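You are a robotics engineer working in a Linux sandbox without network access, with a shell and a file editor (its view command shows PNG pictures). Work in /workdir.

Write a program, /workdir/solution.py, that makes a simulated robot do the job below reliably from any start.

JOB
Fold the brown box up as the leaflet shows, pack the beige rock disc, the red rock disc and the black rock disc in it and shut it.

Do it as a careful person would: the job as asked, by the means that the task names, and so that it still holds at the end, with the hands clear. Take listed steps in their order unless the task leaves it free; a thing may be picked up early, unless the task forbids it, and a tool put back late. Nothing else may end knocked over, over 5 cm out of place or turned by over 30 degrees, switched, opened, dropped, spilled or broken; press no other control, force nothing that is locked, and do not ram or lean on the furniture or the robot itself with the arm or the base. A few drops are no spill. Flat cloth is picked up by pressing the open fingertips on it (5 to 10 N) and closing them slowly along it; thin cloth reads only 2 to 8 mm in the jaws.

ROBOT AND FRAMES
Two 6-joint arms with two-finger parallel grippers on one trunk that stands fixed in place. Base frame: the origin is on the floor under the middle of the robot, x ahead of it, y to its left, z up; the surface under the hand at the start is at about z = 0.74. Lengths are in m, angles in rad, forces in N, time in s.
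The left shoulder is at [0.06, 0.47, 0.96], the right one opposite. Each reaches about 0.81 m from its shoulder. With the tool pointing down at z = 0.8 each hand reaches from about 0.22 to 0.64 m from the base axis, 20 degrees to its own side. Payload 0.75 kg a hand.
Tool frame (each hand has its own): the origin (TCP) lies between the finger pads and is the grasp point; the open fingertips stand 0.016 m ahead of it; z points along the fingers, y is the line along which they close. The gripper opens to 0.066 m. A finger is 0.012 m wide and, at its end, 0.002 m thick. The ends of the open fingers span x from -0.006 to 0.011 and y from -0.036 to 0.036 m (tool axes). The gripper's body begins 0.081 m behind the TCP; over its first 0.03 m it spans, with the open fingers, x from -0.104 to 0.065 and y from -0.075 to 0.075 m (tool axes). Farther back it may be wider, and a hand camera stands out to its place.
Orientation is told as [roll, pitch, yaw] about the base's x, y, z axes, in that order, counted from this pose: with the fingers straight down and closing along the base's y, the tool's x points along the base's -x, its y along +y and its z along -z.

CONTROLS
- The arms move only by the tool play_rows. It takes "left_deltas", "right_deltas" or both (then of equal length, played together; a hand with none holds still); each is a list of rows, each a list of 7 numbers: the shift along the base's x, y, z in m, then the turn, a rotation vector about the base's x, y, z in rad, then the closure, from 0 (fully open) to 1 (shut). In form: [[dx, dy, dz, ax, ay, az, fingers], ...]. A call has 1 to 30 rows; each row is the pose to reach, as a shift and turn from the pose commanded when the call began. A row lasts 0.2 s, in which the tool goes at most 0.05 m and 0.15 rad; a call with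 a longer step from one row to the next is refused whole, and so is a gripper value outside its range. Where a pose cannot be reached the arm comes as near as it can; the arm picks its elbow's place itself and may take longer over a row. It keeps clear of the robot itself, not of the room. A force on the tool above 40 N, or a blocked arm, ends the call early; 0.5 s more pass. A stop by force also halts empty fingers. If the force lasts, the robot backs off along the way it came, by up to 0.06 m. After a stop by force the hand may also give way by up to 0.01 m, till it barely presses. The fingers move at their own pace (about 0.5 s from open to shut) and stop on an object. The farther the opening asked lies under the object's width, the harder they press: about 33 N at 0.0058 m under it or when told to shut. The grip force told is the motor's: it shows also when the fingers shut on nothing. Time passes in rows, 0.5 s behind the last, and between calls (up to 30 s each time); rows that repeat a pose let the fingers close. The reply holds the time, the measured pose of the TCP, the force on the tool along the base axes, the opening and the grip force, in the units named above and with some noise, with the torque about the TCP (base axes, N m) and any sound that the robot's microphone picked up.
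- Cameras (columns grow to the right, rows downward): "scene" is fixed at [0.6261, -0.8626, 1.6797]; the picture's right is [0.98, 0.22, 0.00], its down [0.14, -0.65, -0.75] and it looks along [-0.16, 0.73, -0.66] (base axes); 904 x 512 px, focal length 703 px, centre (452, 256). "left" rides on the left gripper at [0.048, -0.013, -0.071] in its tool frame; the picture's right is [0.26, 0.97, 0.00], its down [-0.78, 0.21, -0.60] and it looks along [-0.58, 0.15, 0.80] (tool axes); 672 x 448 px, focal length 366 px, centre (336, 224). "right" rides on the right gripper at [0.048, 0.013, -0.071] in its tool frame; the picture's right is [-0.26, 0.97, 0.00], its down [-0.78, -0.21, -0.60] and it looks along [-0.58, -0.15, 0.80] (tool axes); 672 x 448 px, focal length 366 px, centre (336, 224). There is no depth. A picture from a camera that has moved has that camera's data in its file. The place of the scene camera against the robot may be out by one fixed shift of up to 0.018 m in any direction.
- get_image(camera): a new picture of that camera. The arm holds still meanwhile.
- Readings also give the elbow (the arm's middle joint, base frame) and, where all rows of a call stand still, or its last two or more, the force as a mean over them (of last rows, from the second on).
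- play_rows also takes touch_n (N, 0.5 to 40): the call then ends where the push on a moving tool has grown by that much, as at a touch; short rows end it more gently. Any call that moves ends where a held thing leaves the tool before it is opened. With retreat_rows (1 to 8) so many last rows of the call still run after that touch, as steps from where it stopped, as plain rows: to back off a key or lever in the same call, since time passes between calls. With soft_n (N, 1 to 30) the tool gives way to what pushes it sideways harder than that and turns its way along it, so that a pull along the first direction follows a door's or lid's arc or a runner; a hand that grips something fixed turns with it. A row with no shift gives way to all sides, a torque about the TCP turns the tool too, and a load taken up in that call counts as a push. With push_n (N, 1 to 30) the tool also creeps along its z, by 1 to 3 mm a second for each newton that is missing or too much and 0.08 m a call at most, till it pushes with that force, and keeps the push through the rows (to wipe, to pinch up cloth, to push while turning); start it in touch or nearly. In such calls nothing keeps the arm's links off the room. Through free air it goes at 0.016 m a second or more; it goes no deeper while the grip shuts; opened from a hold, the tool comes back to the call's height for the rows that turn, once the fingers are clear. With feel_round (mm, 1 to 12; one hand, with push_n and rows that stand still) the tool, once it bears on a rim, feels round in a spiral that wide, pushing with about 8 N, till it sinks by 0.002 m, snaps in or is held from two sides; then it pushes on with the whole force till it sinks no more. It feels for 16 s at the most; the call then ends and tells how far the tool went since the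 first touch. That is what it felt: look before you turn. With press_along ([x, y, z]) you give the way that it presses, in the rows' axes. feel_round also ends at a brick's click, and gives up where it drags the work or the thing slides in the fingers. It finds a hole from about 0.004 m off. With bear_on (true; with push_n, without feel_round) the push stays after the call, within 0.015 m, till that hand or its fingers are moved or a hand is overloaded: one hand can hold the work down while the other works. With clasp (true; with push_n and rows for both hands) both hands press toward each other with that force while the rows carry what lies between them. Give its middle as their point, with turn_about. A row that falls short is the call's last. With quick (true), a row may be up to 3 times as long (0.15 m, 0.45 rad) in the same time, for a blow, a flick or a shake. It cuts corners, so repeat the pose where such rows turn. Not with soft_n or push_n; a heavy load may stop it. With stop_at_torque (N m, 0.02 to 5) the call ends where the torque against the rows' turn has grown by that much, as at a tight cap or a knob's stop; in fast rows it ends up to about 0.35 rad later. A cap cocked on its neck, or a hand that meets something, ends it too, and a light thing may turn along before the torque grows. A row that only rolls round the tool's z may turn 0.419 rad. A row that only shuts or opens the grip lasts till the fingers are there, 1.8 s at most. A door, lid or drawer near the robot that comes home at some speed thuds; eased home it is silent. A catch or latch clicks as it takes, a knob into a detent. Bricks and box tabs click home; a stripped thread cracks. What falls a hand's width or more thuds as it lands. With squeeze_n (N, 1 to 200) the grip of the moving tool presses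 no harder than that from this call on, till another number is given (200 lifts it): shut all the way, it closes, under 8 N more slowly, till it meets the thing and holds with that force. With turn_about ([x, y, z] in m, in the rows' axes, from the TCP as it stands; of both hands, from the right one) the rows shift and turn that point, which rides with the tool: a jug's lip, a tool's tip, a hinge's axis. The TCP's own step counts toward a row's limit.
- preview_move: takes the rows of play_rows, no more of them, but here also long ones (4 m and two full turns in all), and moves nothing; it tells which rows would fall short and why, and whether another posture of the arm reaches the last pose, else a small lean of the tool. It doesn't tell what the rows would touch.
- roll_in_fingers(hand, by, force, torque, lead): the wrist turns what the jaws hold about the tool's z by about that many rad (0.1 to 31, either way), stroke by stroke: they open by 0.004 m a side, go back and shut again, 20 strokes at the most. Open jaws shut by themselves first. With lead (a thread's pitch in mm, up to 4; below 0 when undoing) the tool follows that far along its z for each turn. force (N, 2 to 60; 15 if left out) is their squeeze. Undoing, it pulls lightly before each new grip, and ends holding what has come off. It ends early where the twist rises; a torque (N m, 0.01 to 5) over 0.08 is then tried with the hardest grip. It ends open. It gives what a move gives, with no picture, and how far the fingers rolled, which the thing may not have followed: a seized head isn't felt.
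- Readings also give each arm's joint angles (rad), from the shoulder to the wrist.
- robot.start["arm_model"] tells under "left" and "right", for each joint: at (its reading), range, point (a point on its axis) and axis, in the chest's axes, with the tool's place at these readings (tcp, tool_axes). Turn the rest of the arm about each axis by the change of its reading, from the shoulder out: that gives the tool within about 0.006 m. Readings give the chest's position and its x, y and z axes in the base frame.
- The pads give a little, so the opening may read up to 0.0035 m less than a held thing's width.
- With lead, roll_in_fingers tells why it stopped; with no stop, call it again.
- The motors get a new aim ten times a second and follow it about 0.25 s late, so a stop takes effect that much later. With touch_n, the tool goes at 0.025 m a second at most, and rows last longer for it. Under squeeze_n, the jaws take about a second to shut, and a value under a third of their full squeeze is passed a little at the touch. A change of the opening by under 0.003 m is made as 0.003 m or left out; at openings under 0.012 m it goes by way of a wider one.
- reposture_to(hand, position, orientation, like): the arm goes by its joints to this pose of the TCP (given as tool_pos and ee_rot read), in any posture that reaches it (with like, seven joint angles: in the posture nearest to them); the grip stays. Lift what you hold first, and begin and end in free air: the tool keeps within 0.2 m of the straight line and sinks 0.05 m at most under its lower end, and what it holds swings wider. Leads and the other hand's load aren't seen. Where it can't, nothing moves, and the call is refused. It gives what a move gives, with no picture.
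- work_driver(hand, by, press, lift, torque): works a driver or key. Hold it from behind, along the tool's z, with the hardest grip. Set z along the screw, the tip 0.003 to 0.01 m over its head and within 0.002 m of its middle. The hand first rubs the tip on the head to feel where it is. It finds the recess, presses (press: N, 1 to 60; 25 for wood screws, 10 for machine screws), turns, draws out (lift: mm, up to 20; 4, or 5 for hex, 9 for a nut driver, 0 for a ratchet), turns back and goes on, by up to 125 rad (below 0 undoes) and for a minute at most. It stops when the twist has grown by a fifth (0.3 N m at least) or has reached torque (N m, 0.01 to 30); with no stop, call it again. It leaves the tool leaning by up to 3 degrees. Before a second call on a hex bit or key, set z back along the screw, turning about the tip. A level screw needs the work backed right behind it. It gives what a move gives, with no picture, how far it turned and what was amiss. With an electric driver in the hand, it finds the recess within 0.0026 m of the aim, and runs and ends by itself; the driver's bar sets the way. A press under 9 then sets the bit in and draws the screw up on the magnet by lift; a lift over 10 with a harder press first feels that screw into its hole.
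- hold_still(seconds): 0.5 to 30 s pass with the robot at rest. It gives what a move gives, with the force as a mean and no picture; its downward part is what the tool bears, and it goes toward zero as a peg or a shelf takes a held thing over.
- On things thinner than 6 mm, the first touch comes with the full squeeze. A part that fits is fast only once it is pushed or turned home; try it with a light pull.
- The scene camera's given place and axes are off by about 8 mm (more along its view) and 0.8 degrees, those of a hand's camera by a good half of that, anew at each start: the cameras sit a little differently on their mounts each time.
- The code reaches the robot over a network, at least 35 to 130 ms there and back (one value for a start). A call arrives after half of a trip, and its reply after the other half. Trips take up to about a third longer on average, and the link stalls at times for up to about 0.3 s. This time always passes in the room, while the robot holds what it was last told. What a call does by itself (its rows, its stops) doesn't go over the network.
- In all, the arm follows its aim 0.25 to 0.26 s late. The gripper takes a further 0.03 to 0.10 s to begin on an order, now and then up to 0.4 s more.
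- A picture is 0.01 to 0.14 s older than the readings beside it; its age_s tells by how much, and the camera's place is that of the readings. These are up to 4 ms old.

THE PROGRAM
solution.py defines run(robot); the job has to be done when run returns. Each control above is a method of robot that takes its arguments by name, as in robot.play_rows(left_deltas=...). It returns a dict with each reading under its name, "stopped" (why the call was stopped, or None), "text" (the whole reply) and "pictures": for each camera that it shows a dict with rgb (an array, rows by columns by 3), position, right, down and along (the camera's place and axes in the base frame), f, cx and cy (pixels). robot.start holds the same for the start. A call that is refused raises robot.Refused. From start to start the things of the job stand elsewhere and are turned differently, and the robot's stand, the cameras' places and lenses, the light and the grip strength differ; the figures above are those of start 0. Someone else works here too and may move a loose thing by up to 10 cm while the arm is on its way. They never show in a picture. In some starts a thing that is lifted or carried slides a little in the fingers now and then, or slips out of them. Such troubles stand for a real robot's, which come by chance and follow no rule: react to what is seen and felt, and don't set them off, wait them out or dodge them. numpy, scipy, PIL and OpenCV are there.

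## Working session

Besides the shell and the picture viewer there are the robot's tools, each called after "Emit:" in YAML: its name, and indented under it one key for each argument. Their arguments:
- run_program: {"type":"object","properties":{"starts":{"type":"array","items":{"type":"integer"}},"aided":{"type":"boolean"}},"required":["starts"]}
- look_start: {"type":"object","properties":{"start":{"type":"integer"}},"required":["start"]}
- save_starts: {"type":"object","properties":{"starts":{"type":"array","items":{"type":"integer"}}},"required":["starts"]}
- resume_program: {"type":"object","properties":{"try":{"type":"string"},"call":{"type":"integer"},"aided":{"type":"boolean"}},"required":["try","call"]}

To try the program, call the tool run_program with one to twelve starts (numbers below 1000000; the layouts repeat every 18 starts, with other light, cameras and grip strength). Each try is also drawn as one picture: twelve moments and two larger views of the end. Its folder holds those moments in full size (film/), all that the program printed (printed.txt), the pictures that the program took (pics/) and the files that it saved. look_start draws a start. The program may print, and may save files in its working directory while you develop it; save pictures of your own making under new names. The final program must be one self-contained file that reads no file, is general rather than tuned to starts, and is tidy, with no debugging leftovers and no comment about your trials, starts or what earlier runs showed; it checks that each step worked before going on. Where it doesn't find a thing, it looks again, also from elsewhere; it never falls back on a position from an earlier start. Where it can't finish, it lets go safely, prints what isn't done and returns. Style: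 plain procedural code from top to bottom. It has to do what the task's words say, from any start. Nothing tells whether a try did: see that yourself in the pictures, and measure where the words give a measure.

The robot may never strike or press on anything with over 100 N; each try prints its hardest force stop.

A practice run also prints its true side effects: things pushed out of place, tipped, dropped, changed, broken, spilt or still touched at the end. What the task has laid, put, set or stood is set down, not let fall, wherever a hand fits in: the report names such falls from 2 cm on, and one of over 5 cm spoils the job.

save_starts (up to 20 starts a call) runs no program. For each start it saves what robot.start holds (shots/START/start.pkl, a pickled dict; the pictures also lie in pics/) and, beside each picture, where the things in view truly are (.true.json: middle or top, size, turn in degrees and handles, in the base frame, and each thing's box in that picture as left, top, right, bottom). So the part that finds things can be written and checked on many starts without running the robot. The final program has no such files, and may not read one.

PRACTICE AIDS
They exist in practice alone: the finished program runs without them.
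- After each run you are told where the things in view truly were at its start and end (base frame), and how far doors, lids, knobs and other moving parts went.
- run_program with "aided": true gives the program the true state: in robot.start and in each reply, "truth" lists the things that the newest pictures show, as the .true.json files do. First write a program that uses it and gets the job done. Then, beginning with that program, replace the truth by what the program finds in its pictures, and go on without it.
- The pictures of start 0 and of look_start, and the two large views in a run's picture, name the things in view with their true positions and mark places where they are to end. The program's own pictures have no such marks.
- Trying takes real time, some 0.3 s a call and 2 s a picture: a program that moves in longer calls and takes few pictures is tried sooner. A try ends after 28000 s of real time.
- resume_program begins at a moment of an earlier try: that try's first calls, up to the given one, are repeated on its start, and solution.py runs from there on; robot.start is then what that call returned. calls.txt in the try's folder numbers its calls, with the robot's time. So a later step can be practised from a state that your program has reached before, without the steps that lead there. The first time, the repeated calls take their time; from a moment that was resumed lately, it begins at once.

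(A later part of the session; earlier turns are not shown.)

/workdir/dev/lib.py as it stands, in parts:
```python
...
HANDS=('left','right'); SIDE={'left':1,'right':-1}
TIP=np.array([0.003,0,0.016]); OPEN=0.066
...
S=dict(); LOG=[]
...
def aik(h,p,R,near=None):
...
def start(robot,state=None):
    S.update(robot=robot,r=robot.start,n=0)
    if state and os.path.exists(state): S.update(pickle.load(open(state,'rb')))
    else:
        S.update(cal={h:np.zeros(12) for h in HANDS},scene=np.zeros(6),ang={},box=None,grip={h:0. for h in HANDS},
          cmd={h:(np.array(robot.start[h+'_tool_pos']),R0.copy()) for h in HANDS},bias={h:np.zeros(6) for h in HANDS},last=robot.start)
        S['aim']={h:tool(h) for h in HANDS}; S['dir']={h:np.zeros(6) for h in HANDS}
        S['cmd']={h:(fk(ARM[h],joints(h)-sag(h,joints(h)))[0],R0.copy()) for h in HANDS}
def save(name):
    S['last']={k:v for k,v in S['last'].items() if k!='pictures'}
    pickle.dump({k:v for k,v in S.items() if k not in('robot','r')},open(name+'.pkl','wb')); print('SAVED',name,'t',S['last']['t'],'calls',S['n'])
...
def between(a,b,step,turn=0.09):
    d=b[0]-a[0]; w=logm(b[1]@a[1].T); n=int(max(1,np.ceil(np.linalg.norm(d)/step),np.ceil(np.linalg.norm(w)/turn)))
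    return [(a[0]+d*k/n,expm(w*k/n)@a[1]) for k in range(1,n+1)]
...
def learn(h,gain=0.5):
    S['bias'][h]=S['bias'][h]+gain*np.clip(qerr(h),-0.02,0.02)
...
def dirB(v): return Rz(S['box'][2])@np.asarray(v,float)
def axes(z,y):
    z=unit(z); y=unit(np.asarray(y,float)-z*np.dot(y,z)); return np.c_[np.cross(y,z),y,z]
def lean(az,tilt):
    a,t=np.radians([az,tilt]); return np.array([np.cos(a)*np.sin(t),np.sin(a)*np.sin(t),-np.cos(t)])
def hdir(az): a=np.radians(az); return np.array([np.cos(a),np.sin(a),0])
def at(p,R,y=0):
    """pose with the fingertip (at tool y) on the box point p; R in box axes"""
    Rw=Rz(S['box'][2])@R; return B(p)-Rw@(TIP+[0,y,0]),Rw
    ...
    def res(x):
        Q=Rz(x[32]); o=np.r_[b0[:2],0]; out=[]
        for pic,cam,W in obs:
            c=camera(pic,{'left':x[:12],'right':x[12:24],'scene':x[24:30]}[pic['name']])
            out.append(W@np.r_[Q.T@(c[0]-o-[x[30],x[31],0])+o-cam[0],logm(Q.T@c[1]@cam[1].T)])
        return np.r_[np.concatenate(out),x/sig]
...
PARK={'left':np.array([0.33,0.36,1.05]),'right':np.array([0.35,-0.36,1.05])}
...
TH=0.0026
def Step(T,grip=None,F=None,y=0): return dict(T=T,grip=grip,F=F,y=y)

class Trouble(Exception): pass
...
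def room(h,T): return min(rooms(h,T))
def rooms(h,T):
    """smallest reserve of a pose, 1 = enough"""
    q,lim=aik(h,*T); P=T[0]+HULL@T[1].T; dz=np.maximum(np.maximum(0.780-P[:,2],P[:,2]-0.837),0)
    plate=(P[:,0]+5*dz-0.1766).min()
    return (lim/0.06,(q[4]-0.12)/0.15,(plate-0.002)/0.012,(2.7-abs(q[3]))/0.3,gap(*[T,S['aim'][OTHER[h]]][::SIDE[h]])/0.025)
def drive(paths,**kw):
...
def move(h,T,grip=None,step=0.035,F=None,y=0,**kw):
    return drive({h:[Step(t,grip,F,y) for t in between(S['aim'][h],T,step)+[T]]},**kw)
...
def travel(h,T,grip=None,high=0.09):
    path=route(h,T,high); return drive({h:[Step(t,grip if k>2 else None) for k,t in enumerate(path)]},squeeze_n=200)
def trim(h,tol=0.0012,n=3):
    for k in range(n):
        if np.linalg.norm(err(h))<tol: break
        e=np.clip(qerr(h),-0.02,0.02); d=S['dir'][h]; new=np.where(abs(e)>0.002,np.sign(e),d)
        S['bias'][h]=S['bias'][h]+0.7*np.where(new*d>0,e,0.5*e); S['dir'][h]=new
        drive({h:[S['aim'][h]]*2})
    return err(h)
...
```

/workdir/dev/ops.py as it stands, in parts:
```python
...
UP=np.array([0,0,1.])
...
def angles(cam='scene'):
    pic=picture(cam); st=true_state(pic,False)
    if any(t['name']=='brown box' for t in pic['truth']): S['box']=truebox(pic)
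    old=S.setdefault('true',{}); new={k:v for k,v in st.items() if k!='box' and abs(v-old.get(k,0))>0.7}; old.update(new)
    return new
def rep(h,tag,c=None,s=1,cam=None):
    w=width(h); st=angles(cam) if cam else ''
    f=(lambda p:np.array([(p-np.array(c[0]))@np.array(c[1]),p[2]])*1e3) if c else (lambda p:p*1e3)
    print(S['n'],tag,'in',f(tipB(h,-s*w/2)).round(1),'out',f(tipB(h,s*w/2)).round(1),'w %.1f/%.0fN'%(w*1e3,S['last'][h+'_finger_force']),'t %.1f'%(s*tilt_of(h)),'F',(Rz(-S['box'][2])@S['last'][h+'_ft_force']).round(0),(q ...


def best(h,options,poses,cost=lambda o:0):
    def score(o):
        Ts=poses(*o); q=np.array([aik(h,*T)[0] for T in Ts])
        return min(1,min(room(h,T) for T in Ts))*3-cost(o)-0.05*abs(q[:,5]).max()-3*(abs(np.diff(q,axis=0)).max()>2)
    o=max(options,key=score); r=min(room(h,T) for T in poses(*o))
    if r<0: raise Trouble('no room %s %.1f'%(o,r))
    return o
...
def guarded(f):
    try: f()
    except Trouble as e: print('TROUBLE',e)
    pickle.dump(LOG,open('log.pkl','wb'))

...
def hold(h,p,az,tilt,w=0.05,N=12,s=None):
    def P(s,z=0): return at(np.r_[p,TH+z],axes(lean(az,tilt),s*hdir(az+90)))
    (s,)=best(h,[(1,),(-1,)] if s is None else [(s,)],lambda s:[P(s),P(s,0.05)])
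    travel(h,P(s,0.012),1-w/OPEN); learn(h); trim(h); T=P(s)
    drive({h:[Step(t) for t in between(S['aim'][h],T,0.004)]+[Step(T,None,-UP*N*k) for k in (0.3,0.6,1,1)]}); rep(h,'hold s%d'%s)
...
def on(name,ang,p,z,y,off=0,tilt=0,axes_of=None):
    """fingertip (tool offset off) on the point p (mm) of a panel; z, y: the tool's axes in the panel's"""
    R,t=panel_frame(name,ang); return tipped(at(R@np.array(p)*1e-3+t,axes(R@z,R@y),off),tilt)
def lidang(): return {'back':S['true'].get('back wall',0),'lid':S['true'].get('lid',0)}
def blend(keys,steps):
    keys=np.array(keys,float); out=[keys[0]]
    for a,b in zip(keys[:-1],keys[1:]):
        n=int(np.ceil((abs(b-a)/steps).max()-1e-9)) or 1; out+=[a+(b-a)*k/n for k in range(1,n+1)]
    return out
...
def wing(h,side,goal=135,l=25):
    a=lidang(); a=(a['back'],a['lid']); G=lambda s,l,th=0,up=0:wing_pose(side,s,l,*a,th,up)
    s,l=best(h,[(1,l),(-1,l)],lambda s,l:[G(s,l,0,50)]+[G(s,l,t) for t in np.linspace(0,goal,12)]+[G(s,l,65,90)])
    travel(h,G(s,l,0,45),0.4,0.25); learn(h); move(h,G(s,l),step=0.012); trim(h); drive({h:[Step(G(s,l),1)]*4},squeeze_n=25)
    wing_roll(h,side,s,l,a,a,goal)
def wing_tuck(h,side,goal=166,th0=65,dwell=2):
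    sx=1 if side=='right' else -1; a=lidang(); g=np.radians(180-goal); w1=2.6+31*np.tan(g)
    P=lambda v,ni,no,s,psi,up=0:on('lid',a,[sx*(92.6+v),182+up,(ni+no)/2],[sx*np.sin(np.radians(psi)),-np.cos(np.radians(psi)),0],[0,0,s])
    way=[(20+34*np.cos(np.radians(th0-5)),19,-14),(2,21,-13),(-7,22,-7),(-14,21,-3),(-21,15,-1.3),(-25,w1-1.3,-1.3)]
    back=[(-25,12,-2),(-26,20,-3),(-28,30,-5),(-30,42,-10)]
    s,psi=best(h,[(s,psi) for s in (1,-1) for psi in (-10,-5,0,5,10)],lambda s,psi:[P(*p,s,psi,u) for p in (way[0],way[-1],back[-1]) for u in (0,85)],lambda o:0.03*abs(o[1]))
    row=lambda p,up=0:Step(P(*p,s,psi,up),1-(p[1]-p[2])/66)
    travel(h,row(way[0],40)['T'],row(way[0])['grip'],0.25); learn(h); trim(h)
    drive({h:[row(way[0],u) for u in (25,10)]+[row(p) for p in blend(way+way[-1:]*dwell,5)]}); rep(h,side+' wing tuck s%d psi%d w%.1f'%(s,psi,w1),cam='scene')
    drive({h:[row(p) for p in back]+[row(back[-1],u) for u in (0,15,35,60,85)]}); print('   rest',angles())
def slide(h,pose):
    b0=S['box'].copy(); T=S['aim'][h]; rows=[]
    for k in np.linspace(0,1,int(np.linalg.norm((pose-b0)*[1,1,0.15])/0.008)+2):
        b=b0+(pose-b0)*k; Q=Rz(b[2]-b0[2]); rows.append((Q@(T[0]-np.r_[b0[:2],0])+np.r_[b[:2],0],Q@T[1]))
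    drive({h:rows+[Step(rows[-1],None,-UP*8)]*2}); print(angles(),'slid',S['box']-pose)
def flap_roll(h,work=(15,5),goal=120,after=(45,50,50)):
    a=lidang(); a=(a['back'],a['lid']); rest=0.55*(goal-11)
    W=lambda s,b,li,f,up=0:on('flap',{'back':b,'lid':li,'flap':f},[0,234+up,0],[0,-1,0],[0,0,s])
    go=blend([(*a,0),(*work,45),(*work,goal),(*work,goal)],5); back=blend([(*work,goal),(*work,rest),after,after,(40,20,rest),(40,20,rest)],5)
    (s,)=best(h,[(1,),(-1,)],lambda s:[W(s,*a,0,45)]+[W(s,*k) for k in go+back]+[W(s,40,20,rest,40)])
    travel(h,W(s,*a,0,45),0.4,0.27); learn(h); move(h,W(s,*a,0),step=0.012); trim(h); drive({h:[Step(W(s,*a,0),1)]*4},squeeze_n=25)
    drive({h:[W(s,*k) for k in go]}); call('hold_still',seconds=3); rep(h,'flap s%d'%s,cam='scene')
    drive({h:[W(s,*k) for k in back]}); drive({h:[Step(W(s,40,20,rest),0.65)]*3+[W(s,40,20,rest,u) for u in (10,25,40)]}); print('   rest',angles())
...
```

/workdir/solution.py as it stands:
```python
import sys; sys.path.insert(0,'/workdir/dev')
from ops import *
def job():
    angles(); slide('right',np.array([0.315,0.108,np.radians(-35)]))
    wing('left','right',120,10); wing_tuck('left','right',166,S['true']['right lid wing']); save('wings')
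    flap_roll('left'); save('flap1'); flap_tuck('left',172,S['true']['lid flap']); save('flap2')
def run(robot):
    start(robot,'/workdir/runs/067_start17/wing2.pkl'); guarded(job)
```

```bash
cd /workdir; sed -i 's/travel(h,G(s,l,0,45),0.4,0.25)/travel(h,G(s,l,0,45),0.4,0.185)/; s/row(way\[0\])\[.grip.\],0.25)/row(way[0])["grip"],0.185)/; s/travel(h,W(s,\*a,0,45),0.4,0.27)/travel(h,W(s,*a,0,45),0.4,0.2)/' dev/ops.py
python3 dev/dry.py "{'back wall':40,'lid':23,'left lid wing':65,'right lid wing':65,'lid flap':62}" | grep -v '>> None' | tail -22
```

```text
 slid [ 0.0316 -0.0296 -0.0435]
317 right wing in [ 61.2 128.5  99.7] out [105.8 105.5 111.4] w 51.6/0N t 13.1 F [ 0.  0. 20.] [0. 0. 0. 0. 0. 0.] 
   rest 
321 right wing tuck s-1 psi0 w10.3 in [ 67.6 103.3 111.4] out [ 67.6 149.2  88. ] w 51.6/0N t -27.0 F [ 0.  0. 20.] [0. 0. 0. 0. 0. 0.] 
   rest 
SAVE wings 31.200000000000006Traceback (most recent call last):
  File "/workdir/dev/dry.py", line 25, in <module>
    solution.run(Dry())
    ~~~~~~~~~~~~^^^^^^^
  File "/workdir/solution.py", line 8, in run
    start(robot,'/workdir/runs/067_start17/wing2.pkl'); guarded(job)
                                                        ~~~~~~~^^^^^
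  File "/workdir/dev/dry.py", line 24, in <lambda>
    ops.angles=solution.angles=angles; ops.save=solution.save=lambda n:print('SAVE',n,S['last']['t']); solution.guarded=lambda f:f()
                                                                                                                                 ~^^
  File "/workdir/solution.py", line 6, in job
    flap_roll('left'); save('flap1'); flap_tuck('left',172,S['true']['lid flap']); save('flap2')
    ~~~~~~~~~^^^^^^^^
  File "/workdir/dev/ops.py", line 283, in flap_roll
    (s,)=best(h,[(1,),(-1,)],lambda s:[W(s,*a,0,45)]+[W(s,*k) for k in go+back]+[W(s,40,20,rest,40)])
         ~~~~^^^^^^^^^^^^^^^^^^^^^^^^^^^^^^^^^^^^^^^^^^^^^^^^^^^^^^^^^^^^^^^^^^^^^^^^^^^^^^^^^^^^^^^^
  File "/workdir/dev/ops.py", line 28, in best
    if r<0: raise Trouble('no room %s %.1f'%(o,r))
            ^^^^^^^^^^^^^^^^^^^^^^^^^^^^^^^^^^^^^^
lib.Trouble: no room (-1,) -1.4
```

```bash
cd /workdir; sed -i 's/(\*work,rest),after,after,(40,20,rest),(40,20,rest)\]/(*work,rest),(33,19,rest),(33,19,rest)]/; s/W(s,40,20,rest/W(s,33,19,rest/g' dev/ops.py
python3 dev/dry.py "{'back wall':36,'lid':20,'left lid wing':65,'right lid wing':65,'lid flap':62}" | grep -v '>> None' | tail -12
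```

```text
317 right wing in [ 61.2 138.7  92.6] out [105.8 117.3 107.1] w 51.6/0N t 16.2 F [ 0.  0. 20.] [0. 0. 0. 0. 0. 0.] 
   rest 
321 right wing tuck s-1 psi0 w10.3 in [ 67.6 115.1 107.4] out [ 67.6 157.9  78.5] w 51.6/0N t -34.0 F [ 0.  0. 20.] [0. 0. 0. 0. 0. 0.] 
   rest 
SAVE wings 30.2
327 flap s-1 in [  0.  180.9  41.8] out [  0.  214.   81.3] w 51.6/0N t 50.0 F [ 0.  0. 20.] [0. 0. 0. 0. 0. 0.] 
   rest 
SAVE flap1 49.400000000000006
331 flap half in [  0.  124.9 130.7] out [  0.  167.7 101.9] w 51.6/0N t -34.0 F [ 0.  0. 20.] [0. 0. 0. 0. 0. 0.] 
332 flap tuck s-1 w6.1 in [  0.  123.  115.3] out [  0.  165.8  86.5] w 51.6/0N t -34.0 F [ 0.  0. 20.] [0. 0. 0. 0. 0. 0.] 
   rest 
SAVE flap2 60.6
```

Emit:
resume_program:
  try: "067_start17"
  call: 311
  aided: true

```text
start 17: the program ran to its end; ended at 682 s after 43 calls; force stops 0; side effects: disc box front is still touched; disc box inner is still touched; picture: runs/068_start17/film.png
truly, at the start (base frame, m): brown box middle [0.323, 0.096, 0.741], turned -53.0 degrees; rock disc middle [0.495, -0.156, 0.753], turned -60.0 degrees; brown box inside top [0.325, 0.097, 0.743], turned -53.0 degrees; rock disc middle [0.552, -0.099, 0.753], turned -45.0 degrees; rock disc middle [0.608, -0.043, 0.753], turned -30.0 degrees; brown box back wall middle [0.39, 0.147, 0.741], turned to -0.0 degrees (shut 90.0, open 0.0); brown box front wall middle [0.257, 0.046, 0.741], turned to -0.0 degrees (shut 90.0, open 0.0); brown box right side middle [0.395, 0.002, 0.741], turned to 0.0 degrees (shut 90.0, open 0.0); brown box wall top middle [0.237, 0.031, 0.741], turned to -0.0 degrees (shut 90.0, open 0.0); brown box right front ear middle [0.327, -0.049, 0.741], turned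 to -0.0 degrees (shut 90.0, open 0.0); brown box right back ear middle [0.461, 0.053, 0.741], turned to 0.0 degrees (shut 90.0, open 0.0); brown box left side middle [0.252, 0.19, 0.741], turned to 0.0 degrees (shut 90.0, open 0.0); brown box inner wall middle [0.218, 0.016, 0.741], turned to 0.0 degrees (shut 90.0, open 0.0); brown box lid middle [0.452, 0.194, 0.741], turned to -0.0 degrees (shut 90.0, open 0.0); brown box left back ear middle [0.318, 0.24, 0.741], turned to 0.0 degrees (shut 90.0, open 0.0); brown box left front ear middle [0.184, 0.138, 0.741], turned to -0.0 degrees (shut 90.0, open 0.0)
truly, at the end (base frame, m): brown box middle [0.295, 0.111, 0.741], turned -27.0 degrees; rock disc middle [0.495, -0.156, 0.753], turned -60.0 degrees; brown box inside top [0.296, 0.113, 0.743], turned -27.0 degrees; rock disc middle [0.552, -0.099, 0.753], turned -45.0 degrees; rock disc middle [0.608, -0.043, 0.753], turned -30.0 degrees; brown box front wall middle [0.267, 0.056, 0.763], turned to 89.7 degrees (shut 90.0, open 0.0); brown box inner wall middle [0.27, 0.062, 0.763], turned to 91.7 degrees (shut 90.0, open 0.0); brown box lid flap middle [0.374, 0.263, 0.856], turned to 65.3 degrees (shut 90.0, open 0.0); brown box wall top middle [0.269, 0.06, 0.785], turned to 89.0 degrees (shut 90.0, open 0.0); brown box right side middle [0.381, 0.067, 0.763], turned to 90.4 degrees (shut 90.0, open 0.0); brown box lid middle [0.36, 0.235, 0.798], turned to 29.1 degrees (shut 90.0, open 0.0); brown box right back ear middle [0.386, 0.13, 0.763], turned to 90.4 degrees (shut 90.0, open 0.0); brown box left lid wing middle [0.273, 0.269, 0.811], turned to 86.5 degrees (shut 90.0, open 0.0); brown box right lid wing middle [0.442, 0.182, 0.81], turned to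 70.3 degrees (shut 90.0, open 0.0); brown box left side middle [0.209, 0.156, 0.763], turned to 89.5 degrees (shut 90.0, open 0.0); brown box back wall middle [0.333, 0.184, 0.749], turned to 19.3 degrees (shut 90.0, open 0.0)
truly, parts that move: brown box back wall turns from 90 (shut) to 0 (open) degrees: -0 at the start, -0.8 to 84 on the way, 19.3 at the end; brown box front wall turns from 90 (shut) to 0 (open) degrees: -0 at the start, -0 to 90.5 on the way, 89.7 at the end; brown box right side turns from 90 (shut) to 0 (open) degrees: 0 at the start, 0 to 90.4 on the way, 90.4 at the end; brown box wall top turns from 90 (shut) to 0 (open) degrees: -0 at the start, -0 to 89 on the way, 89 at the end; brown box right front ear turns from 90 (shut) to 0 (open) degrees: -0 at the start, -0 to -0 on the way, -0 at the end; brown box right back ear turns from 90 (shut) to 0 (open) degrees: 0 at the start, 0 to 90.5 on the way, 90.4 at the end; brown box left side turns from 90 (shut) to 0 (open) degrees: 0 at the start, 0 to 90.6 on the way, 89.5 at the end; brown box inner wall turns from 90 (shut) to 0 (open) degrees: 0 at the start, 0 to 98.3 on the way, 91.7 at the end
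{} slid [-0.0032 -0.0002  0.0283]
321 right wing in [ 80.5 117.1 106.4] out [ 82.2 116.3 106.8] w 1.9/33N t 12.6 F [ 4.  0. -0.] [ -1.   1.   3.   1.  -2. -29.] {'right lid wing': 117.0, 'lid flap': -12.3, 'lid': 28.2, 'back wall': 35.1}
   rest {'right lid wing': 59.4, 'lid flap': -1.4, 'back wall': 36.5, 'lid': 25.5}
330 right wing tuck s-1 psi0 w10.3 in [ 91.9 123.7 101.6] out [ 92.7 134.2  96. ] w 11.9/5N t -28.0 F [10.  2. -2.] [ 8. -0.  7. -3.  5. -7.] {'right lid wing': 124.9, 'lid': 21.7, 'back wall': 39.2}
   rest {'right lid wing': 70.4, 'back wall': 43.3, 'lid': 19.8}
SAVED wings t 639.7 calls 332
341 flap s-1 in [ -0.4 195.7  60.6] out [ -0.4 196.8  62. ] w 1.8/33N t 49.7 F [-2.  2.  2.] [ 1. -0.  4.  3.  6.  3.] {'lid flap': 114.3, 'back wall': 4.2}
   rest {'inner wall': 91.7, 'lid flap': 57.9, 'lid': 24.9, 'back wall': 22.0}
SAVED flap1 t 665.3 calls 344
350 flap half in [ -2.3 161.1 107.8] out [ -2.7 180.5  89.9] w 26.4/0N t -42.7 F [-1.  5.  6.] [15.  4.  2. 10. -1. -2.] {'lid flap': 76.3, 'lid': 51.3, 'back wall': 7.1}
352 flap tuck s-1 w6.1 in [ -2.3 174.3  89.3] out [ -2.4 179.6  84.5] w 7.1/0N t -42.8 F [-3. 10. 13.] [41. 12. -1. 10. -7.  8.] {'lid flap': 112.5, 'lid': 49.0, 'back wall': -0.0}
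   rest {'lid flap': 65.3, 'lid': 29.1, 'back wall': 19.3}
SAVED flap2 t 682.0 calls 354
```

```bash
cd /workdir; python3 - <<'E'
s=open('dev/ops.py').read()
a=s.index("def flap_roll"); s=s[:a]+'''def flap(h,goal=172,r=20,N=12):
    a=lidang(); a=(a['back'],a['lid'])
    def W(s,b,li,f,t,w,r):
        """outer fingertip on the flap's outer face at radius r; t: lean against the flap"""
        t=np.radians(t); return on('flap',{'back':b,'lid':li,'flap':f},[0,218+r,-1.3],[0,-np.cos(t),np.sin(t)],[0,s*np.sin(t),s*np.cos(t)],-s*w*0.5e-3)
    roll=blend([(*a,0,0,2.6,r),(0,0,60,0,2.6,r),(0,0,130,0,2.6,r)],5)
    over=blend([(0,0,130,0,2.6,r),(0,0,131,8,9,r),(0,0,132,25,20,r+1),(0,0,135,45,30,r+2),(0,0,155,65,30,r+4)],5)
    end=[(0,0,155+(goal-155)*k,65+(goal-155)*k,30,r+4) for k in (.25,.5,.75,1,1)]
    back=blend([end[-1],(0,0,140,50,40,r+4),(10,8,125,53,50,r+4),(24,16,100,50,60,r+4)],6)
    (s,)=best(h,[(1,),(-1,)],lambda s:[W(s,*a,0,0,2.6,r+45)]+[W(s,*k) for k in roll+over+end+back])
    travel(h,W(s,*a,0,0,2.6,r+45),0.4,0.2); learn(h); move(h,W(s,*roll[0]),step=0.012); trim(h); drive({h:[Step(W(s,*roll[0]),1)]*4},squeeze_n=25)
    drive({h:[W(s,*k) for k in roll]}); rep(h,'flap s%d'%s,cam='scene'); row=lambda k,F=None:Step(W(s,*k),1-k[4]/66,F)
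    drive({h:[row(k) for k in over]}); rep(h,'over',cam='scene')
    drive({h:[row(k,-UP*N*f) for k,f in zip(end,(.25,.5,.75,1,1))]}); rep(h,'creased',cam='scene')
    drive({h:[row(k) for k in back]}); p,R=S['aim'][h]; move(h,(p+dirB([0,0.02,0.06]),R),step=0.015); print('   rest',angles())
def let_go(h,w=0.03,up=0.07):
    p,R=S['aim'][h]; drive({h:[Step((p,R),1-w/OPEN)]*3+between((p,R),(p-R[:,2]*up,R),0.018)})
'''
s=s.replace("way=[(20+34*np.cos(np.radians(th0-5)),19,-14),(2,21,-13),(-7,22,-7),(-14,21,-3),(-21,15,-1.3),(-25,w1-1.3,-1.3)]","way=[(20+34*np.cos(np.radians(th0-5)),22,-14),(4,25,-11),(-6,25,-6),(-15,22,-3),(-23,15,-1.3),(-26,w1-1.3,-1.3)]")
open('dev/ops.py','w').write(s)
E
cat > solution.py <<'E'
import sys; sys.path.insert(0,'/workdir/dev')
from ops import *
def job():
    angles(); slide('right',np.array([0.315,0.108,np.radians(-35)])); let_go('right')
    hold('right',[0.025,0.0],180,28,0.06,20); print(angles(),S['box']); save('held')
    wing('left','right',120,10); b0=S['box'].copy(); wing_tuck('left','right',166,S['true']['right lid wing']); print('moved',(S['box']-b0)*[1e3,1e3,57.3]); save('wings')
    b0=S['box'].copy(); flap('left'); print('moved',(S['box']-b0)*[1e3,1e3,57.3]); save('flap')
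def run(robot):
    start(robot,'/workdir/runs/067_start17/wing2.pkl'); guarded(job)
E
python3 dev/dry.py "{'back wall':40,'lid':23,'left lid wing':65,'right lid wing':65,'lid flap':62}" | grep -v '>> None' | tail -22
```

```text
 slid [ 0.0316 -0.0296 -0.0435]Traceback (most recent call last):
  File "/workdir/dev/dry.py", line 25, in <module>
    solution.run(Dry())
    ~~~~~~~~~~~~^^^^^^^
  File "/workdir/solution.py", line 9, in run
    start(robot,'/workdir/runs/067_start17/wing2.pkl'); guarded(job)
                                                        ~~~~~~~^^^^^
  File "/workdir/dev/dry.py", line 24, in <lambda>
    ops.angles=solution.angles=angles; ops.save=solution.save=lambda n:print('SAVE',n,S['last']['t']); solution.guarded=lambda f:f()
                                                                                                                                 ~^^
  File "/workdir/solution.py", line 5, in job
    hold('right',[0.025,0.0],180,28,0.06,20); print(angles(),S['box']); save('held')
    ~~~~^^^^^^^^^^^^^^^^^^^^^^^^^^^^^^^^^^^^
  File "/workdir/dev/ops.py", line 108, in hold
    (s,)=best(h,[(1,),(-1,)] if s is None else [(s,)],lambda s:[P(s),P(s,0.05)])
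         ~~~~^^^^^^^^^^^^^^^^^^^^^^^^^^^^^^^^^^^^^^^^^^^^^^^^^^^^^^^^^^^^^^^^^^^
  File "/workdir/dev/ops.py", line 28, in best
    if r<0: raise Trouble('no room %s %.1f'%(o,r))
            ^^^^^^^^^^^^^^^^^^^^^^^^^^^^^^^^^^^^^^
lib.Trouble: no room (1,) -2.9
```

```bash
cd /workdir; cat > dev/t52.py <<'E'
import sys; sys.path.insert(0,'/workdir/dev')
from ops import *
class R: start=None
start(R(),'/workdir/runs/067_start17/wing2.pkl'); S['box']=np.array([0.315,0.108,np.radians(-35)])
S['aim']['left']=(PARK['left'],R0)
for az in (180,165,150):
 for tilt in (25,32,40):
  for s in (1,-1):
    P=lambda z:at([0.03,0,TH+z],axes(lean(az,tilt),s*hdir(az+90)))
    print(az,tilt,s,np.round(rooms('right',P(0)),1),np.round(rooms('right',P(0.05)),1),aik('right',*P(0))[0].round(2))
E
python3 dev/t52.py
```

```text
180 25 1 [-2.8  9.3 11.3  7.5  8.8] [-2.4  9.8 11.7  7.5  7.9] [ 0.97  1.39  0.23  0.44  1.52 -1.59]
180 25 -1 [-2.9  9.3 11.7  7.5 10.7] [-2.4  9.8 12.1  7.5  9.6] [0.96 1.39 0.23 0.44 1.52 1.55]
180 32 1 [-3.1  9.4 12.1  7.1  9.2] [-2.4  9.8 11.8  7.1  8.3] [ 0.93  1.41  0.23  0.56  1.53 -1.63]
180 32 -1 [-3.2  9.4 12.4  7.1 11.2] [-2.4  9.8 12.1  7.1 10.1] [0.92 1.41 0.23 0.56 1.53 1.5 ]
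180 40 1 [-3.6  9.5 12.4  6.7  9.7] [-2.6  9.9 11.8  6.7  8.8] [ 0.89  1.44  0.23  0.7   1.54 -1.69]
180 40 -1 [-3.7  9.5 13.   6.7 11.6] [-2.6  9.9 12.1  6.7 10.5] [0.88 1.44 0.23 0.7  1.54 1.44]
165 25 1 [-0.4  7.7  9.9  7.5  8.7] [ 1.   8.2 11.3  7.6  7.8] [ 0.97  1.24  0.53  0.44  1.27 -1.41]
165 25 -1 [-0.2  7.6 10.2  7.5 10.9] [ 1.2  8.1 11.5  7.6  9.8] [0.96 1.23 0.56 0.44 1.26 1.72]
165 32 1 [ 0.1  7.3 10.5  7.1  9.2] [ 1.6  7.8 11.5  7.1  8.3] [ 0.93  1.22  0.62  0.58  1.22 -1.52]
165 32 -1 [ 0.1  7.3 10.7  7.1 11.3] [ 1.6  7.7 11.8  7.1 10.2] [0.93 1.22 0.64 0.58 1.21 1.61]
165 40 1 [ 0.   7.2 11.1  6.5  9.8] [ 1.7  7.5 11.6  6.6  9. ] [ 0.89  1.22  0.68  0.74  1.19 -1.64]
165 40 -1 [-0.   7.1 11.4  6.5 11.8] [ 1.7  7.5 11.9  6.6 10.7] [0.89 1.22 0.69 0.75 1.19 1.48]
150 25 1 [2.  6.  8.7 7.5 8.6] [ 3.5  6.6 10.9  7.6  7.7] [ 0.99  1.1   0.82  0.44  1.02 -1.21]
150 25 -1 [ 2.2  5.9  8.9  7.5 10.9] [ 3.6  6.5 11.1  7.6  9.8] [0.98 1.09 0.85 0.44 1.01 1.91]
150 32 1 [2.6 5.4 9.1 7.  9.2] [ 4.1  5.9 11.1  7.1  8.3] [ 0.95  1.07  0.94  0.61  0.94 -1.37]
150 32 -1 [ 2.7  5.4  9.2  6.9 11.3] [ 4.2  5.8 11.3  7.1 10.3] [0.94 1.06 0.96 0.62 0.93 1.75]
150 40 1 [2.8 5.1 9.5 6.2 9.9] [ 4.4  5.5 11.3  6.4  9. ] [ 0.91  1.05  1.03  0.83  0.89 -1.58]
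150 40 -1 [ 2.8  5.1  9.7  6.2 11.9] [ 4.5  5.4 11.5  6.4 10.8] [0.91 1.06 1.04 0.84 0.88 1.54]
```

```bash
cd /workdir; sed -i "s/hold('right',\[0.025,0.0\],180,28,0.06,20)/hold('right',[0.01,0.015],115,28,0.064,20)/" solution.py; sed -i "s/travel(h,P(s,0.012),1-w\/OPEN); learn(h); trim(h); T=P(s)/travel(h,P(s,0.012),1-w\/OPEN,0.075); learn(h); trim(h); T=P(s)/" dev/ops.py
python3 dev/dry.py "{'back wall':40,'lid':23,'left lid wing':65,'right lid wing':65,'lid flap':62}" | grep -v '>> None' | tail -22
```

```text
 slid [ 0.0316 -0.0296 -0.0435]
315 hold s1 in [13.9 16.8  2.6] out [ 6.1 13.2  2.6] w 8.6/24N t -0.0 F [ 0.  0. 20.] [0. 0. 0. 0. 0. 0.] 
 [ 0.315   0.108  -0.6109]
SAVE held 12.6
320 right wing in [ 61.2 128.5  99.7] out [105.8 105.5 111.4] w 51.6/0N t 13.1 F [ 0.  0. 20.] [0. 0. 0. 0. 0. 0.] 
   rest 
324 right wing tuck s-1 psi0 w10.3 in [ 66.6 103.3 111.4] out [ 66.6 149.2  88. ] w 51.6/0N t -27.0 F [ 0.  0. 20.] [0. 0. 0. 0. 0. 0.] 
   rest 
moved [0. 0. 0.]
SAVE wings 41.5Traceback (most recent call last):
  File "/workdir/dev/dry.py", line 25, in <module>
    solution.run(Dry())
    ~~~~~~~~~~~~^^^^^^^
  File "/workdir/solution.py", line 9, in run
    start(robot,'/workdir/runs/067_start17/wing2.pkl'); guarded(job)
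                                                        ~~~~~~~^^^^^
  File "/workdir/dev/dry.py", line 24, in <lambda>
    ops.angles=solution.angles=angles; ops.save=solution.save=lambda n:print('SAVE',n,S['last']['t']); solution.guarded=lambda f:f()
                                                                                                                                 ~^^
  File "/workdir/solution.py", line 7, in job
    b0=S['box'].copy(); flap('left'); print('moved',(S['box']-b0)*[1e3,1e3,57.3]); save('flap')
                        ~~~~^^^^^^^^
  File "/workdir/dev/ops.py", line 288, in flap
    (s,)=best(h,[(1,),(-1,)],lambda s:[W(s,*a,0,0,2.6,r+45)]+[W(s,*k) for k in roll+over+end+back])
         ~~~~^^^^^^^^^^^^^^^^^^^^^^^^^^^^^^^^^^^^^^^^^^^^^^^^^^^^^^^^^^^^^^^^^^^^^^^^^^^^^^^^^^^^^^
  File "/workdir/dev/ops.py", line 28, in best
    if r<0: raise Trouble('no room %s %.1f'%(o,r))
            ^^^^^^^^^^^^^^^^^^^^^^^^^^^^^^^^^^^^^^
lib.Trouble: no room (-1,) -1.5
```

```bash
cd /workdir; python3 - <<'E'
s=open('dev/ops.py').read()
s=s.replace("    if r<0: raise Trouble('no room %s %.1f'%(o,r))","    if r<0: raise Trouble('no room %s %s'%(o,[(i,np.round(rooms(h,T),1)) for i,T in enumerate(poses(*o)) if room(h,T)<0]))")
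open('dev/ops.py','w').write(s)
E
python3 dev/dry.py "{'back wall':40,'lid':23,'left lid wing':65,'right lid wing':65,'lid flap':62}" 2>&1| tail -1
```

```text
lib.Trouble: no room (-1,) [(26, array([ 9.5,  5.7, 14.2,  6.5, -0.7])), (27, array([ 8.9,  6.1, 13.3,  6.3, -1.5])), (28, array([ 8.9,  6.1, 13.3,  6.3, -1.5])), (29, array([ 9.2,  5.8, 14. ,  6.4, -1.1])), (30, array([ 9.5,  5.5, 14.1,  6.6, -0.6])), (31, array([ 9.9,  5.3, 14.2,  6.8, -0.1]))]
```

```bash
cd /workdir; python3 - <<'E'
s=open('dev/ops.py').read()
s=s.replace("[0,218+r,-1.3],[0,-np.cos(t),np.sin(t)],","[-10,218+r,-1.3],[np.tan(np.radians(psi))*np.clip((f-60)/60,0,1)*np.clip((160-f)/20,0,1)*0+np.tan(np.radians(psi)),-np.cos(t),np.sin(t)],")
s=s.replace("np.tan(np.radians(psi))*np.clip((f-60)/60,0,1)*np.clip((160-f)/20,0,1)*0+","")
s=s.replace("def flap(h,goal=172,r=20,N=12):","def flap(h,goal=172,r=20,N=12,psi=15):")
open('dev/ops.py','w').write(s)
E
sed -i "s/hold('right',\[0.01,0.015\],115,28,0.064,20)/hold('right',[0.03,0.008],115,31,0.064,20)/" solution.py
python3 dev/dry.py "{'back wall':40,'lid':23,'left lid wing':65,'right lid wing':65,'lid flap':62}" 2>&1| grep -v '>> None' | tail -8
```

```text
moved [0. 0. 0.]
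SAVE wings 42.4
330 flap s-1 in [-10.  185.4   0. ] out [-10.  224.9  33.2] w 51.6/0N t 40.0 F [ 0.  0. 20.] [0. 0. 0. 0. 0. 0.] 
331 over in [-10.  156.   12.6] out [-10.  207.6  12.6] w 51.6/0N t 0.0 F [ 0.  0. 20.] [0. 0. 0. 0. 0. 0.] 
332 creased in [-10.  153.6   5.9] out [-10.  205.2   5.9] w 51.6/0N t 0.0 F [ 0.  0. 20.] [0. 0. 0. 0. 0. 0.] 
   rest 
moved [0. 0. 0.]
SAVE flap 63.4
```

Emit:
resume_program:
  try: "067_start17"
  call: 311
  aided: true

```text
start 17: the program ran to its end; ended at 680 s after 42 calls; force stops 0; side effects: disc box roll is still touched; disc box right side is still touched; picture: runs/069_start17/film.png
truly, at the start (base frame, m): brown box middle [0.323, 0.096, 0.741], turned -53.0 degrees; rock disc middle [0.495, -0.156, 0.753], turned -60.0 degrees; brown box inside top [0.325, 0.097, 0.743], turned -53.0 degrees; rock disc middle [0.552, -0.099, 0.753], turned -45.0 degrees; rock disc middle [0.608, -0.043, 0.753], turned -30.0 degrees; brown box back wall middle [0.39, 0.147, 0.741], turned to -0.0 degrees (shut 90.0, open 0.0); brown box front wall middle [0.257, 0.046, 0.741], turned to -0.0 degrees (shut 90.0, open 0.0); brown box right side middle [0.395, 0.002, 0.741], turned to 0.0 degrees (shut 90.0, open 0.0); brown box wall top middle [0.237, 0.031, 0.741], turned to -0.0 degrees (shut 90.0, open 0.0); brown box right front ear middle [0.327, -0.049, 0.741], turned to -0.0 degrees (shut 90.0, open 0.0); brown box right back ear middle [0.461, 0.053, 0.741], turned to 0.0 degrees (shut 90.0, open 0.0); brown box left side middle [0.252, 0.19, 0.741], turned to 0.0 degrees (shut 90.0, open 0.0); brown box inner wall middle [0.218, 0.016, 0.741], turned to 0.0 degrees (shut 90.0, open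 0.0); brown box lid middle [0.452, 0.194, 0.741], turned to -0.0 degrees (shut 90.0, open 0.0); brown box left back ear middle [0.318, 0.24, 0.741], turned to 0.0 degrees (shut 90.0, open 0.0); brown box left front ear middle [0.184, 0.138, 0.741], turned to -0.0 degrees (shut 90.0, open 0.0)
truly, at the end (base frame, m): brown box middle [0.31, 0.104, 0.741], turned -33.0 degrees; rock disc middle [0.495, -0.156, 0.753], turned -60.0 degrees; brown box inside top [0.311, 0.106, 0.743], turned -33.0 degrees; rock disc middle [0.552, -0.099, 0.753], turned -45.0 degrees; rock disc middle [0.608, -0.043, 0.753], turned -30.0 degrees; brown box inner wall middle [0.28, 0.058, 0.763], turned to 88.7 degrees (shut 90.0, open 0.0); brown box right side middle [0.391, 0.051, 0.763], turned to 89.1 degrees (shut 90.0, open 0.0); brown box front wall middle [0.276, 0.052, 0.763], turned to 89.2 degrees (shut 90.0, open 0.0); brown box wall top middle [0.278, 0.055, 0.785], turned to 90.4 degrees (shut 90.0, open 0.0); brown box right back ear middle [0.402, 0.113, 0.763], turned to 90.4 degrees (shut 90.0, open 0.0); brown box back wall middle [0.355, 0.173, 0.748], turned to 16.8 degrees (shut 90.0, open 0.0); brown box lid flap middle [0.414, 0.264, 0.826], turned to 91.0 degrees (shut 90.0, open 0.0); brown box left back ear middle [0.281, 0.193, 0.763], turned to 89.1 degrees (shut 90.0, open 0.0); brown box left side middle [0.229, 0.157, 0.763], turned to 89.5 degrees (shut 90.0, open 0.0); brown box lid middle [0.392, 0.231, 0.783], turned to 13.8 degrees (shut 90.0, open 0.0); brown box left lid wing middle [0.312, 0.277, 0.798], turned to 86.5 degrees (shut 90.0, open 0.0)
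truly, parts that move: brown box back wall turns from 90 (shut) to 0 (open) degrees: -0 at the start, -0 to 42.4 on the way, 16.8 at the end; brown box front wall turns from 90 (shut) to 0 (open) degrees: -0 at the start, -0 to 89.6 on the way, 89.2 at the end; brown box right side turns from 90 (shut) to 0 (open) degrees: 0 at the start, 0 to 90.4 on the way, 89.1 at the end; brown box wall top turns from 90 (shut) to 0 (open) degrees: -0 at the start, -0 to 90.4 on the way, 90.4 at the end; brown box right front ear turns from 90 (shut) to 0 (open) degrees: -0 at the start, -0 to -0 on the way, -0 at the end; brown box right back ear turns from 90 (shut) to 0 (open) degrees: 0 at the start, 0 to 90.4 on the way, 90.4 at the end; brown box left side turns from 90 (shut) to 0 (open) degrees: 0 at the start, 0 to 89.5 on the way, 89.5 at the end; brown box inner wall turns from 90 (shut) to 0 (open) degrees: 0 at the start, 0 to 91.9 on the way, 88.7 at the end
{} slid [-0.0034 -0.0008  0.0302]
320 hold s1 in [56.8 21.1  7.6] out [-1.  -4.8  8.1] w 63.4/0N t 0.5 F [-1. 19. 24.] [ -4.  12.  -6.   2.   1. -24.] 
{'inner wall': 89.9, 'right side': 89.2, 'front wall': 89.2} [ 0.3118  0.1068 -0.5826]
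SAVED held t 617.2 calls 321
330 right wing in [ 81.9 120.1 105.4] out [ 83.6 119.2 105.9] w 2.0/24N t 12.9 F [ 8. -0. -3.] [  2.   5.  -9.  -1.   8. -20.] {'right lid wing': 118.3, 'wall top': 89.2, 'back wall': 41.3, 'lid': 19.6, 'lid flap': -16.1}
   rest {'back wall': 42.1, 'right lid wing': 59.8, 'lid flap': -4.8, 'lid': 18.9}
339 right wing tuck s-1 psi0 w10.3 in [ 70.9 121.6 104.2] out [ 70.9 130.5  99.2] w 10.2/2N t -29.1 F [10.  0. -2.] [-4.  1.  4. -7.  7. -4.] {'right lid wing': 164.4, 'inner wall': 88.9, 'wall top': 90.2, 'lid': 20.3}
   rest {'back wall': 39.1, 'right lid wing': 86.0, 'lid': 21.2}
moved [-0.8    -0.6     0.2917]
SAVED wings t 655.8 calls 341
346 flap s-1 in [ -8.8 203.3  17.3] out [ -8.8 204.8  18.5] w 2.0/23N t 39.4 F [-5.  1.  3.] [ 2.  7. -1. -3.  9.  1.] {'lid flap': 128.6, 'lid': 0.1, 'back wall': -0.0}
348 over in [ -8.5 176.7  14.2] out [ -9.  207.8  14.3] w 31.1/2N t 0.2 F [-3.  4.  8.] [25.  3.  1.  1.  2.  6.] {'lid flap': 133.3}
350 creased in [ -9.2 171.6   5.9] out [ -9.1 202.6   6.1] w 31.0/2N t 0.4 F [ 3.  4. 20.] [17.  1. -3. 10.  6.  7.] {'lid flap': 172.0}
   rest {'back wall': 16.8, 'lid flap': 91.0, 'lid': 13.8}
moved [-0.4    -0.6    -0.0033]
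SAVED flap t 680.3 calls 353
```

```bash
cd /workdir; cat > dev/t53.py <<'E'
import sys,json,glob; sys.path.insert(0,'/workdir/dev')
from ops import *
for k in range(18):
    T=json.load(open(glob.glob('shots/%d/pics/*scene.true.json'%k)[0])); T=T if isinstance(T,list) else T['things']
    out=[]
    for t in T:
        if t['name']=='rock disc':
            p=np.array(t['centre']); res=[]
            for h in HANDS:
                d=p[:2]-[0.06,0.47*SIDE[h]]; az=np.degrees(np.arctan2(d[1],d[0]))
                ok=[tl for tl in range(0,71,5) if all(aik(h,p+[0,0,z-0.004]-axes(lean(az,tl),hdir(az+90))@TIP,axes(lean(az,tl),hdir(az+90)))[1]>0.06 for z in (0,0.05))]
                res.append(ok[0] if ok else -1)
            out.append('(%.3f %.3f) L%3d R%3d'%(*p[:2],*res))
    print(k,' | '.join(out))
print([ (t['name'],{a:b for a,b in t.items() if a!='name'}) for t in T if 'box' not in t['name']])
E
python3 dev/t53.py
```

```text
0 (0.455 -0.065) L 25 R  0 | (0.496 -0.134) L -1 R  0 | (0.537 -0.202) L -1 R  0
1 (0.603 -0.215) L -1 R  5 | (0.561 -0.148) L -1 R  5 | (0.518 -0.080) L 45 R  5
2 (0.471 -0.029) L 20 R  5 | (0.539 -0.072) L 45 R 10 | (0.606 -0.115) L -1 R 20
3 (0.443 -0.185) L -1 R  0 | (0.512 -0.225) L -1 R  0 | (0.582 -0.265) L -1 R  0
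4 (0.495 -0.156) L -1 R  0 | (0.552 -0.099) L -1 R 10 | (0.608 -0.042) L -1 R 35
5 (0.610 -0.196) L -1 R 10 | (0.539 -0.161) L -1 R  0 | (0.467 -0.126) L 45 R  0
6 (0.558 0.023) L 25 R 35 | (0.587 -0.052) L -1 R 25 | (0.616 -0.126) L -1 R 20
7 (0.583 -0.309) L -1 R  0 | (0.523 -0.256) L -1 R  0 | (0.463 -0.203) L -1 R  0
8 (0.553 -0.154) L -1 R  0 | (0.499 -0.094) L 40 R  0 | (0.446 -0.035) L 15 R  0
9 (0.619 -0.180) L -1 R 15 | (0.542 -0.157) L -1 R  0 | (0.465 -0.135) L 50 R  0
10 (0.485 -0.111) L 45 R  0 | (0.535 -0.174) L -1 R  0 | (0.585 -0.236) L -1 R  0
11 (0.675 -0.243) L -1 R 20 | (0.620 -0.184) L -1 R 15 | (0.565 -0.126) L -1 R 10
12 (0.495 -0.156) L -1 R  0 | (0.552 -0.099) L -1 R 10 | (0.608 -0.043) L -1 R 35
13 (0.608 -0.094) L -1 R 25 | (0.620 -0.173) L -1 R 15 | (0.632 -0.252) L -1 R 10
14 (0.487 -0.065) L 30 R  0 | (0.524 -0.136) L -1 R  0 | (0.560 -0.207) L -1 R  0
15 (0.538 -0.204) L -1 R  0 | (0.503 -0.132) L -1 R  0 | (0.469 -0.059) L 25 R  0
16 (0.413 -0.121) L 30 R  0 | (0.467 -0.179) L -1 R  0 | (0.521 -0.238) L -1 R  0
17 (0.495 -0.156) L -1 R  0 | (0.552 -0.099) L -1 R 10 | (0.608 -0.043) L -1 R 35
[('rock disc', {'centre': [0.495, -0.156, 0.753], 'size': [0.042, 0.042, 0.018], 'yaw': -60.0, 'tilt': 0, 'foot_top_z': [0.744, 0.762], 'box': [384, 411, 420, 450]}), ('rock disc', {'centre': [0.552, -0.099, 0.753], 'size': [0.042, 0.042, 0.018], 'yaw': -45.0, 'tilt': 0, 'foot_top_z': [0.744, 0.762], 'box': [450, 399, 485, 438]}), ('rock disc', {'centre': [0.608, -0.043, 0.753], 'size': [0.042, 0.042, 0.018], 'yaw': -30.0, 'tilt': 0, 'foot_top_z': [0.744, 0.762], 'box': [514, 388, 549, 425]})]
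```

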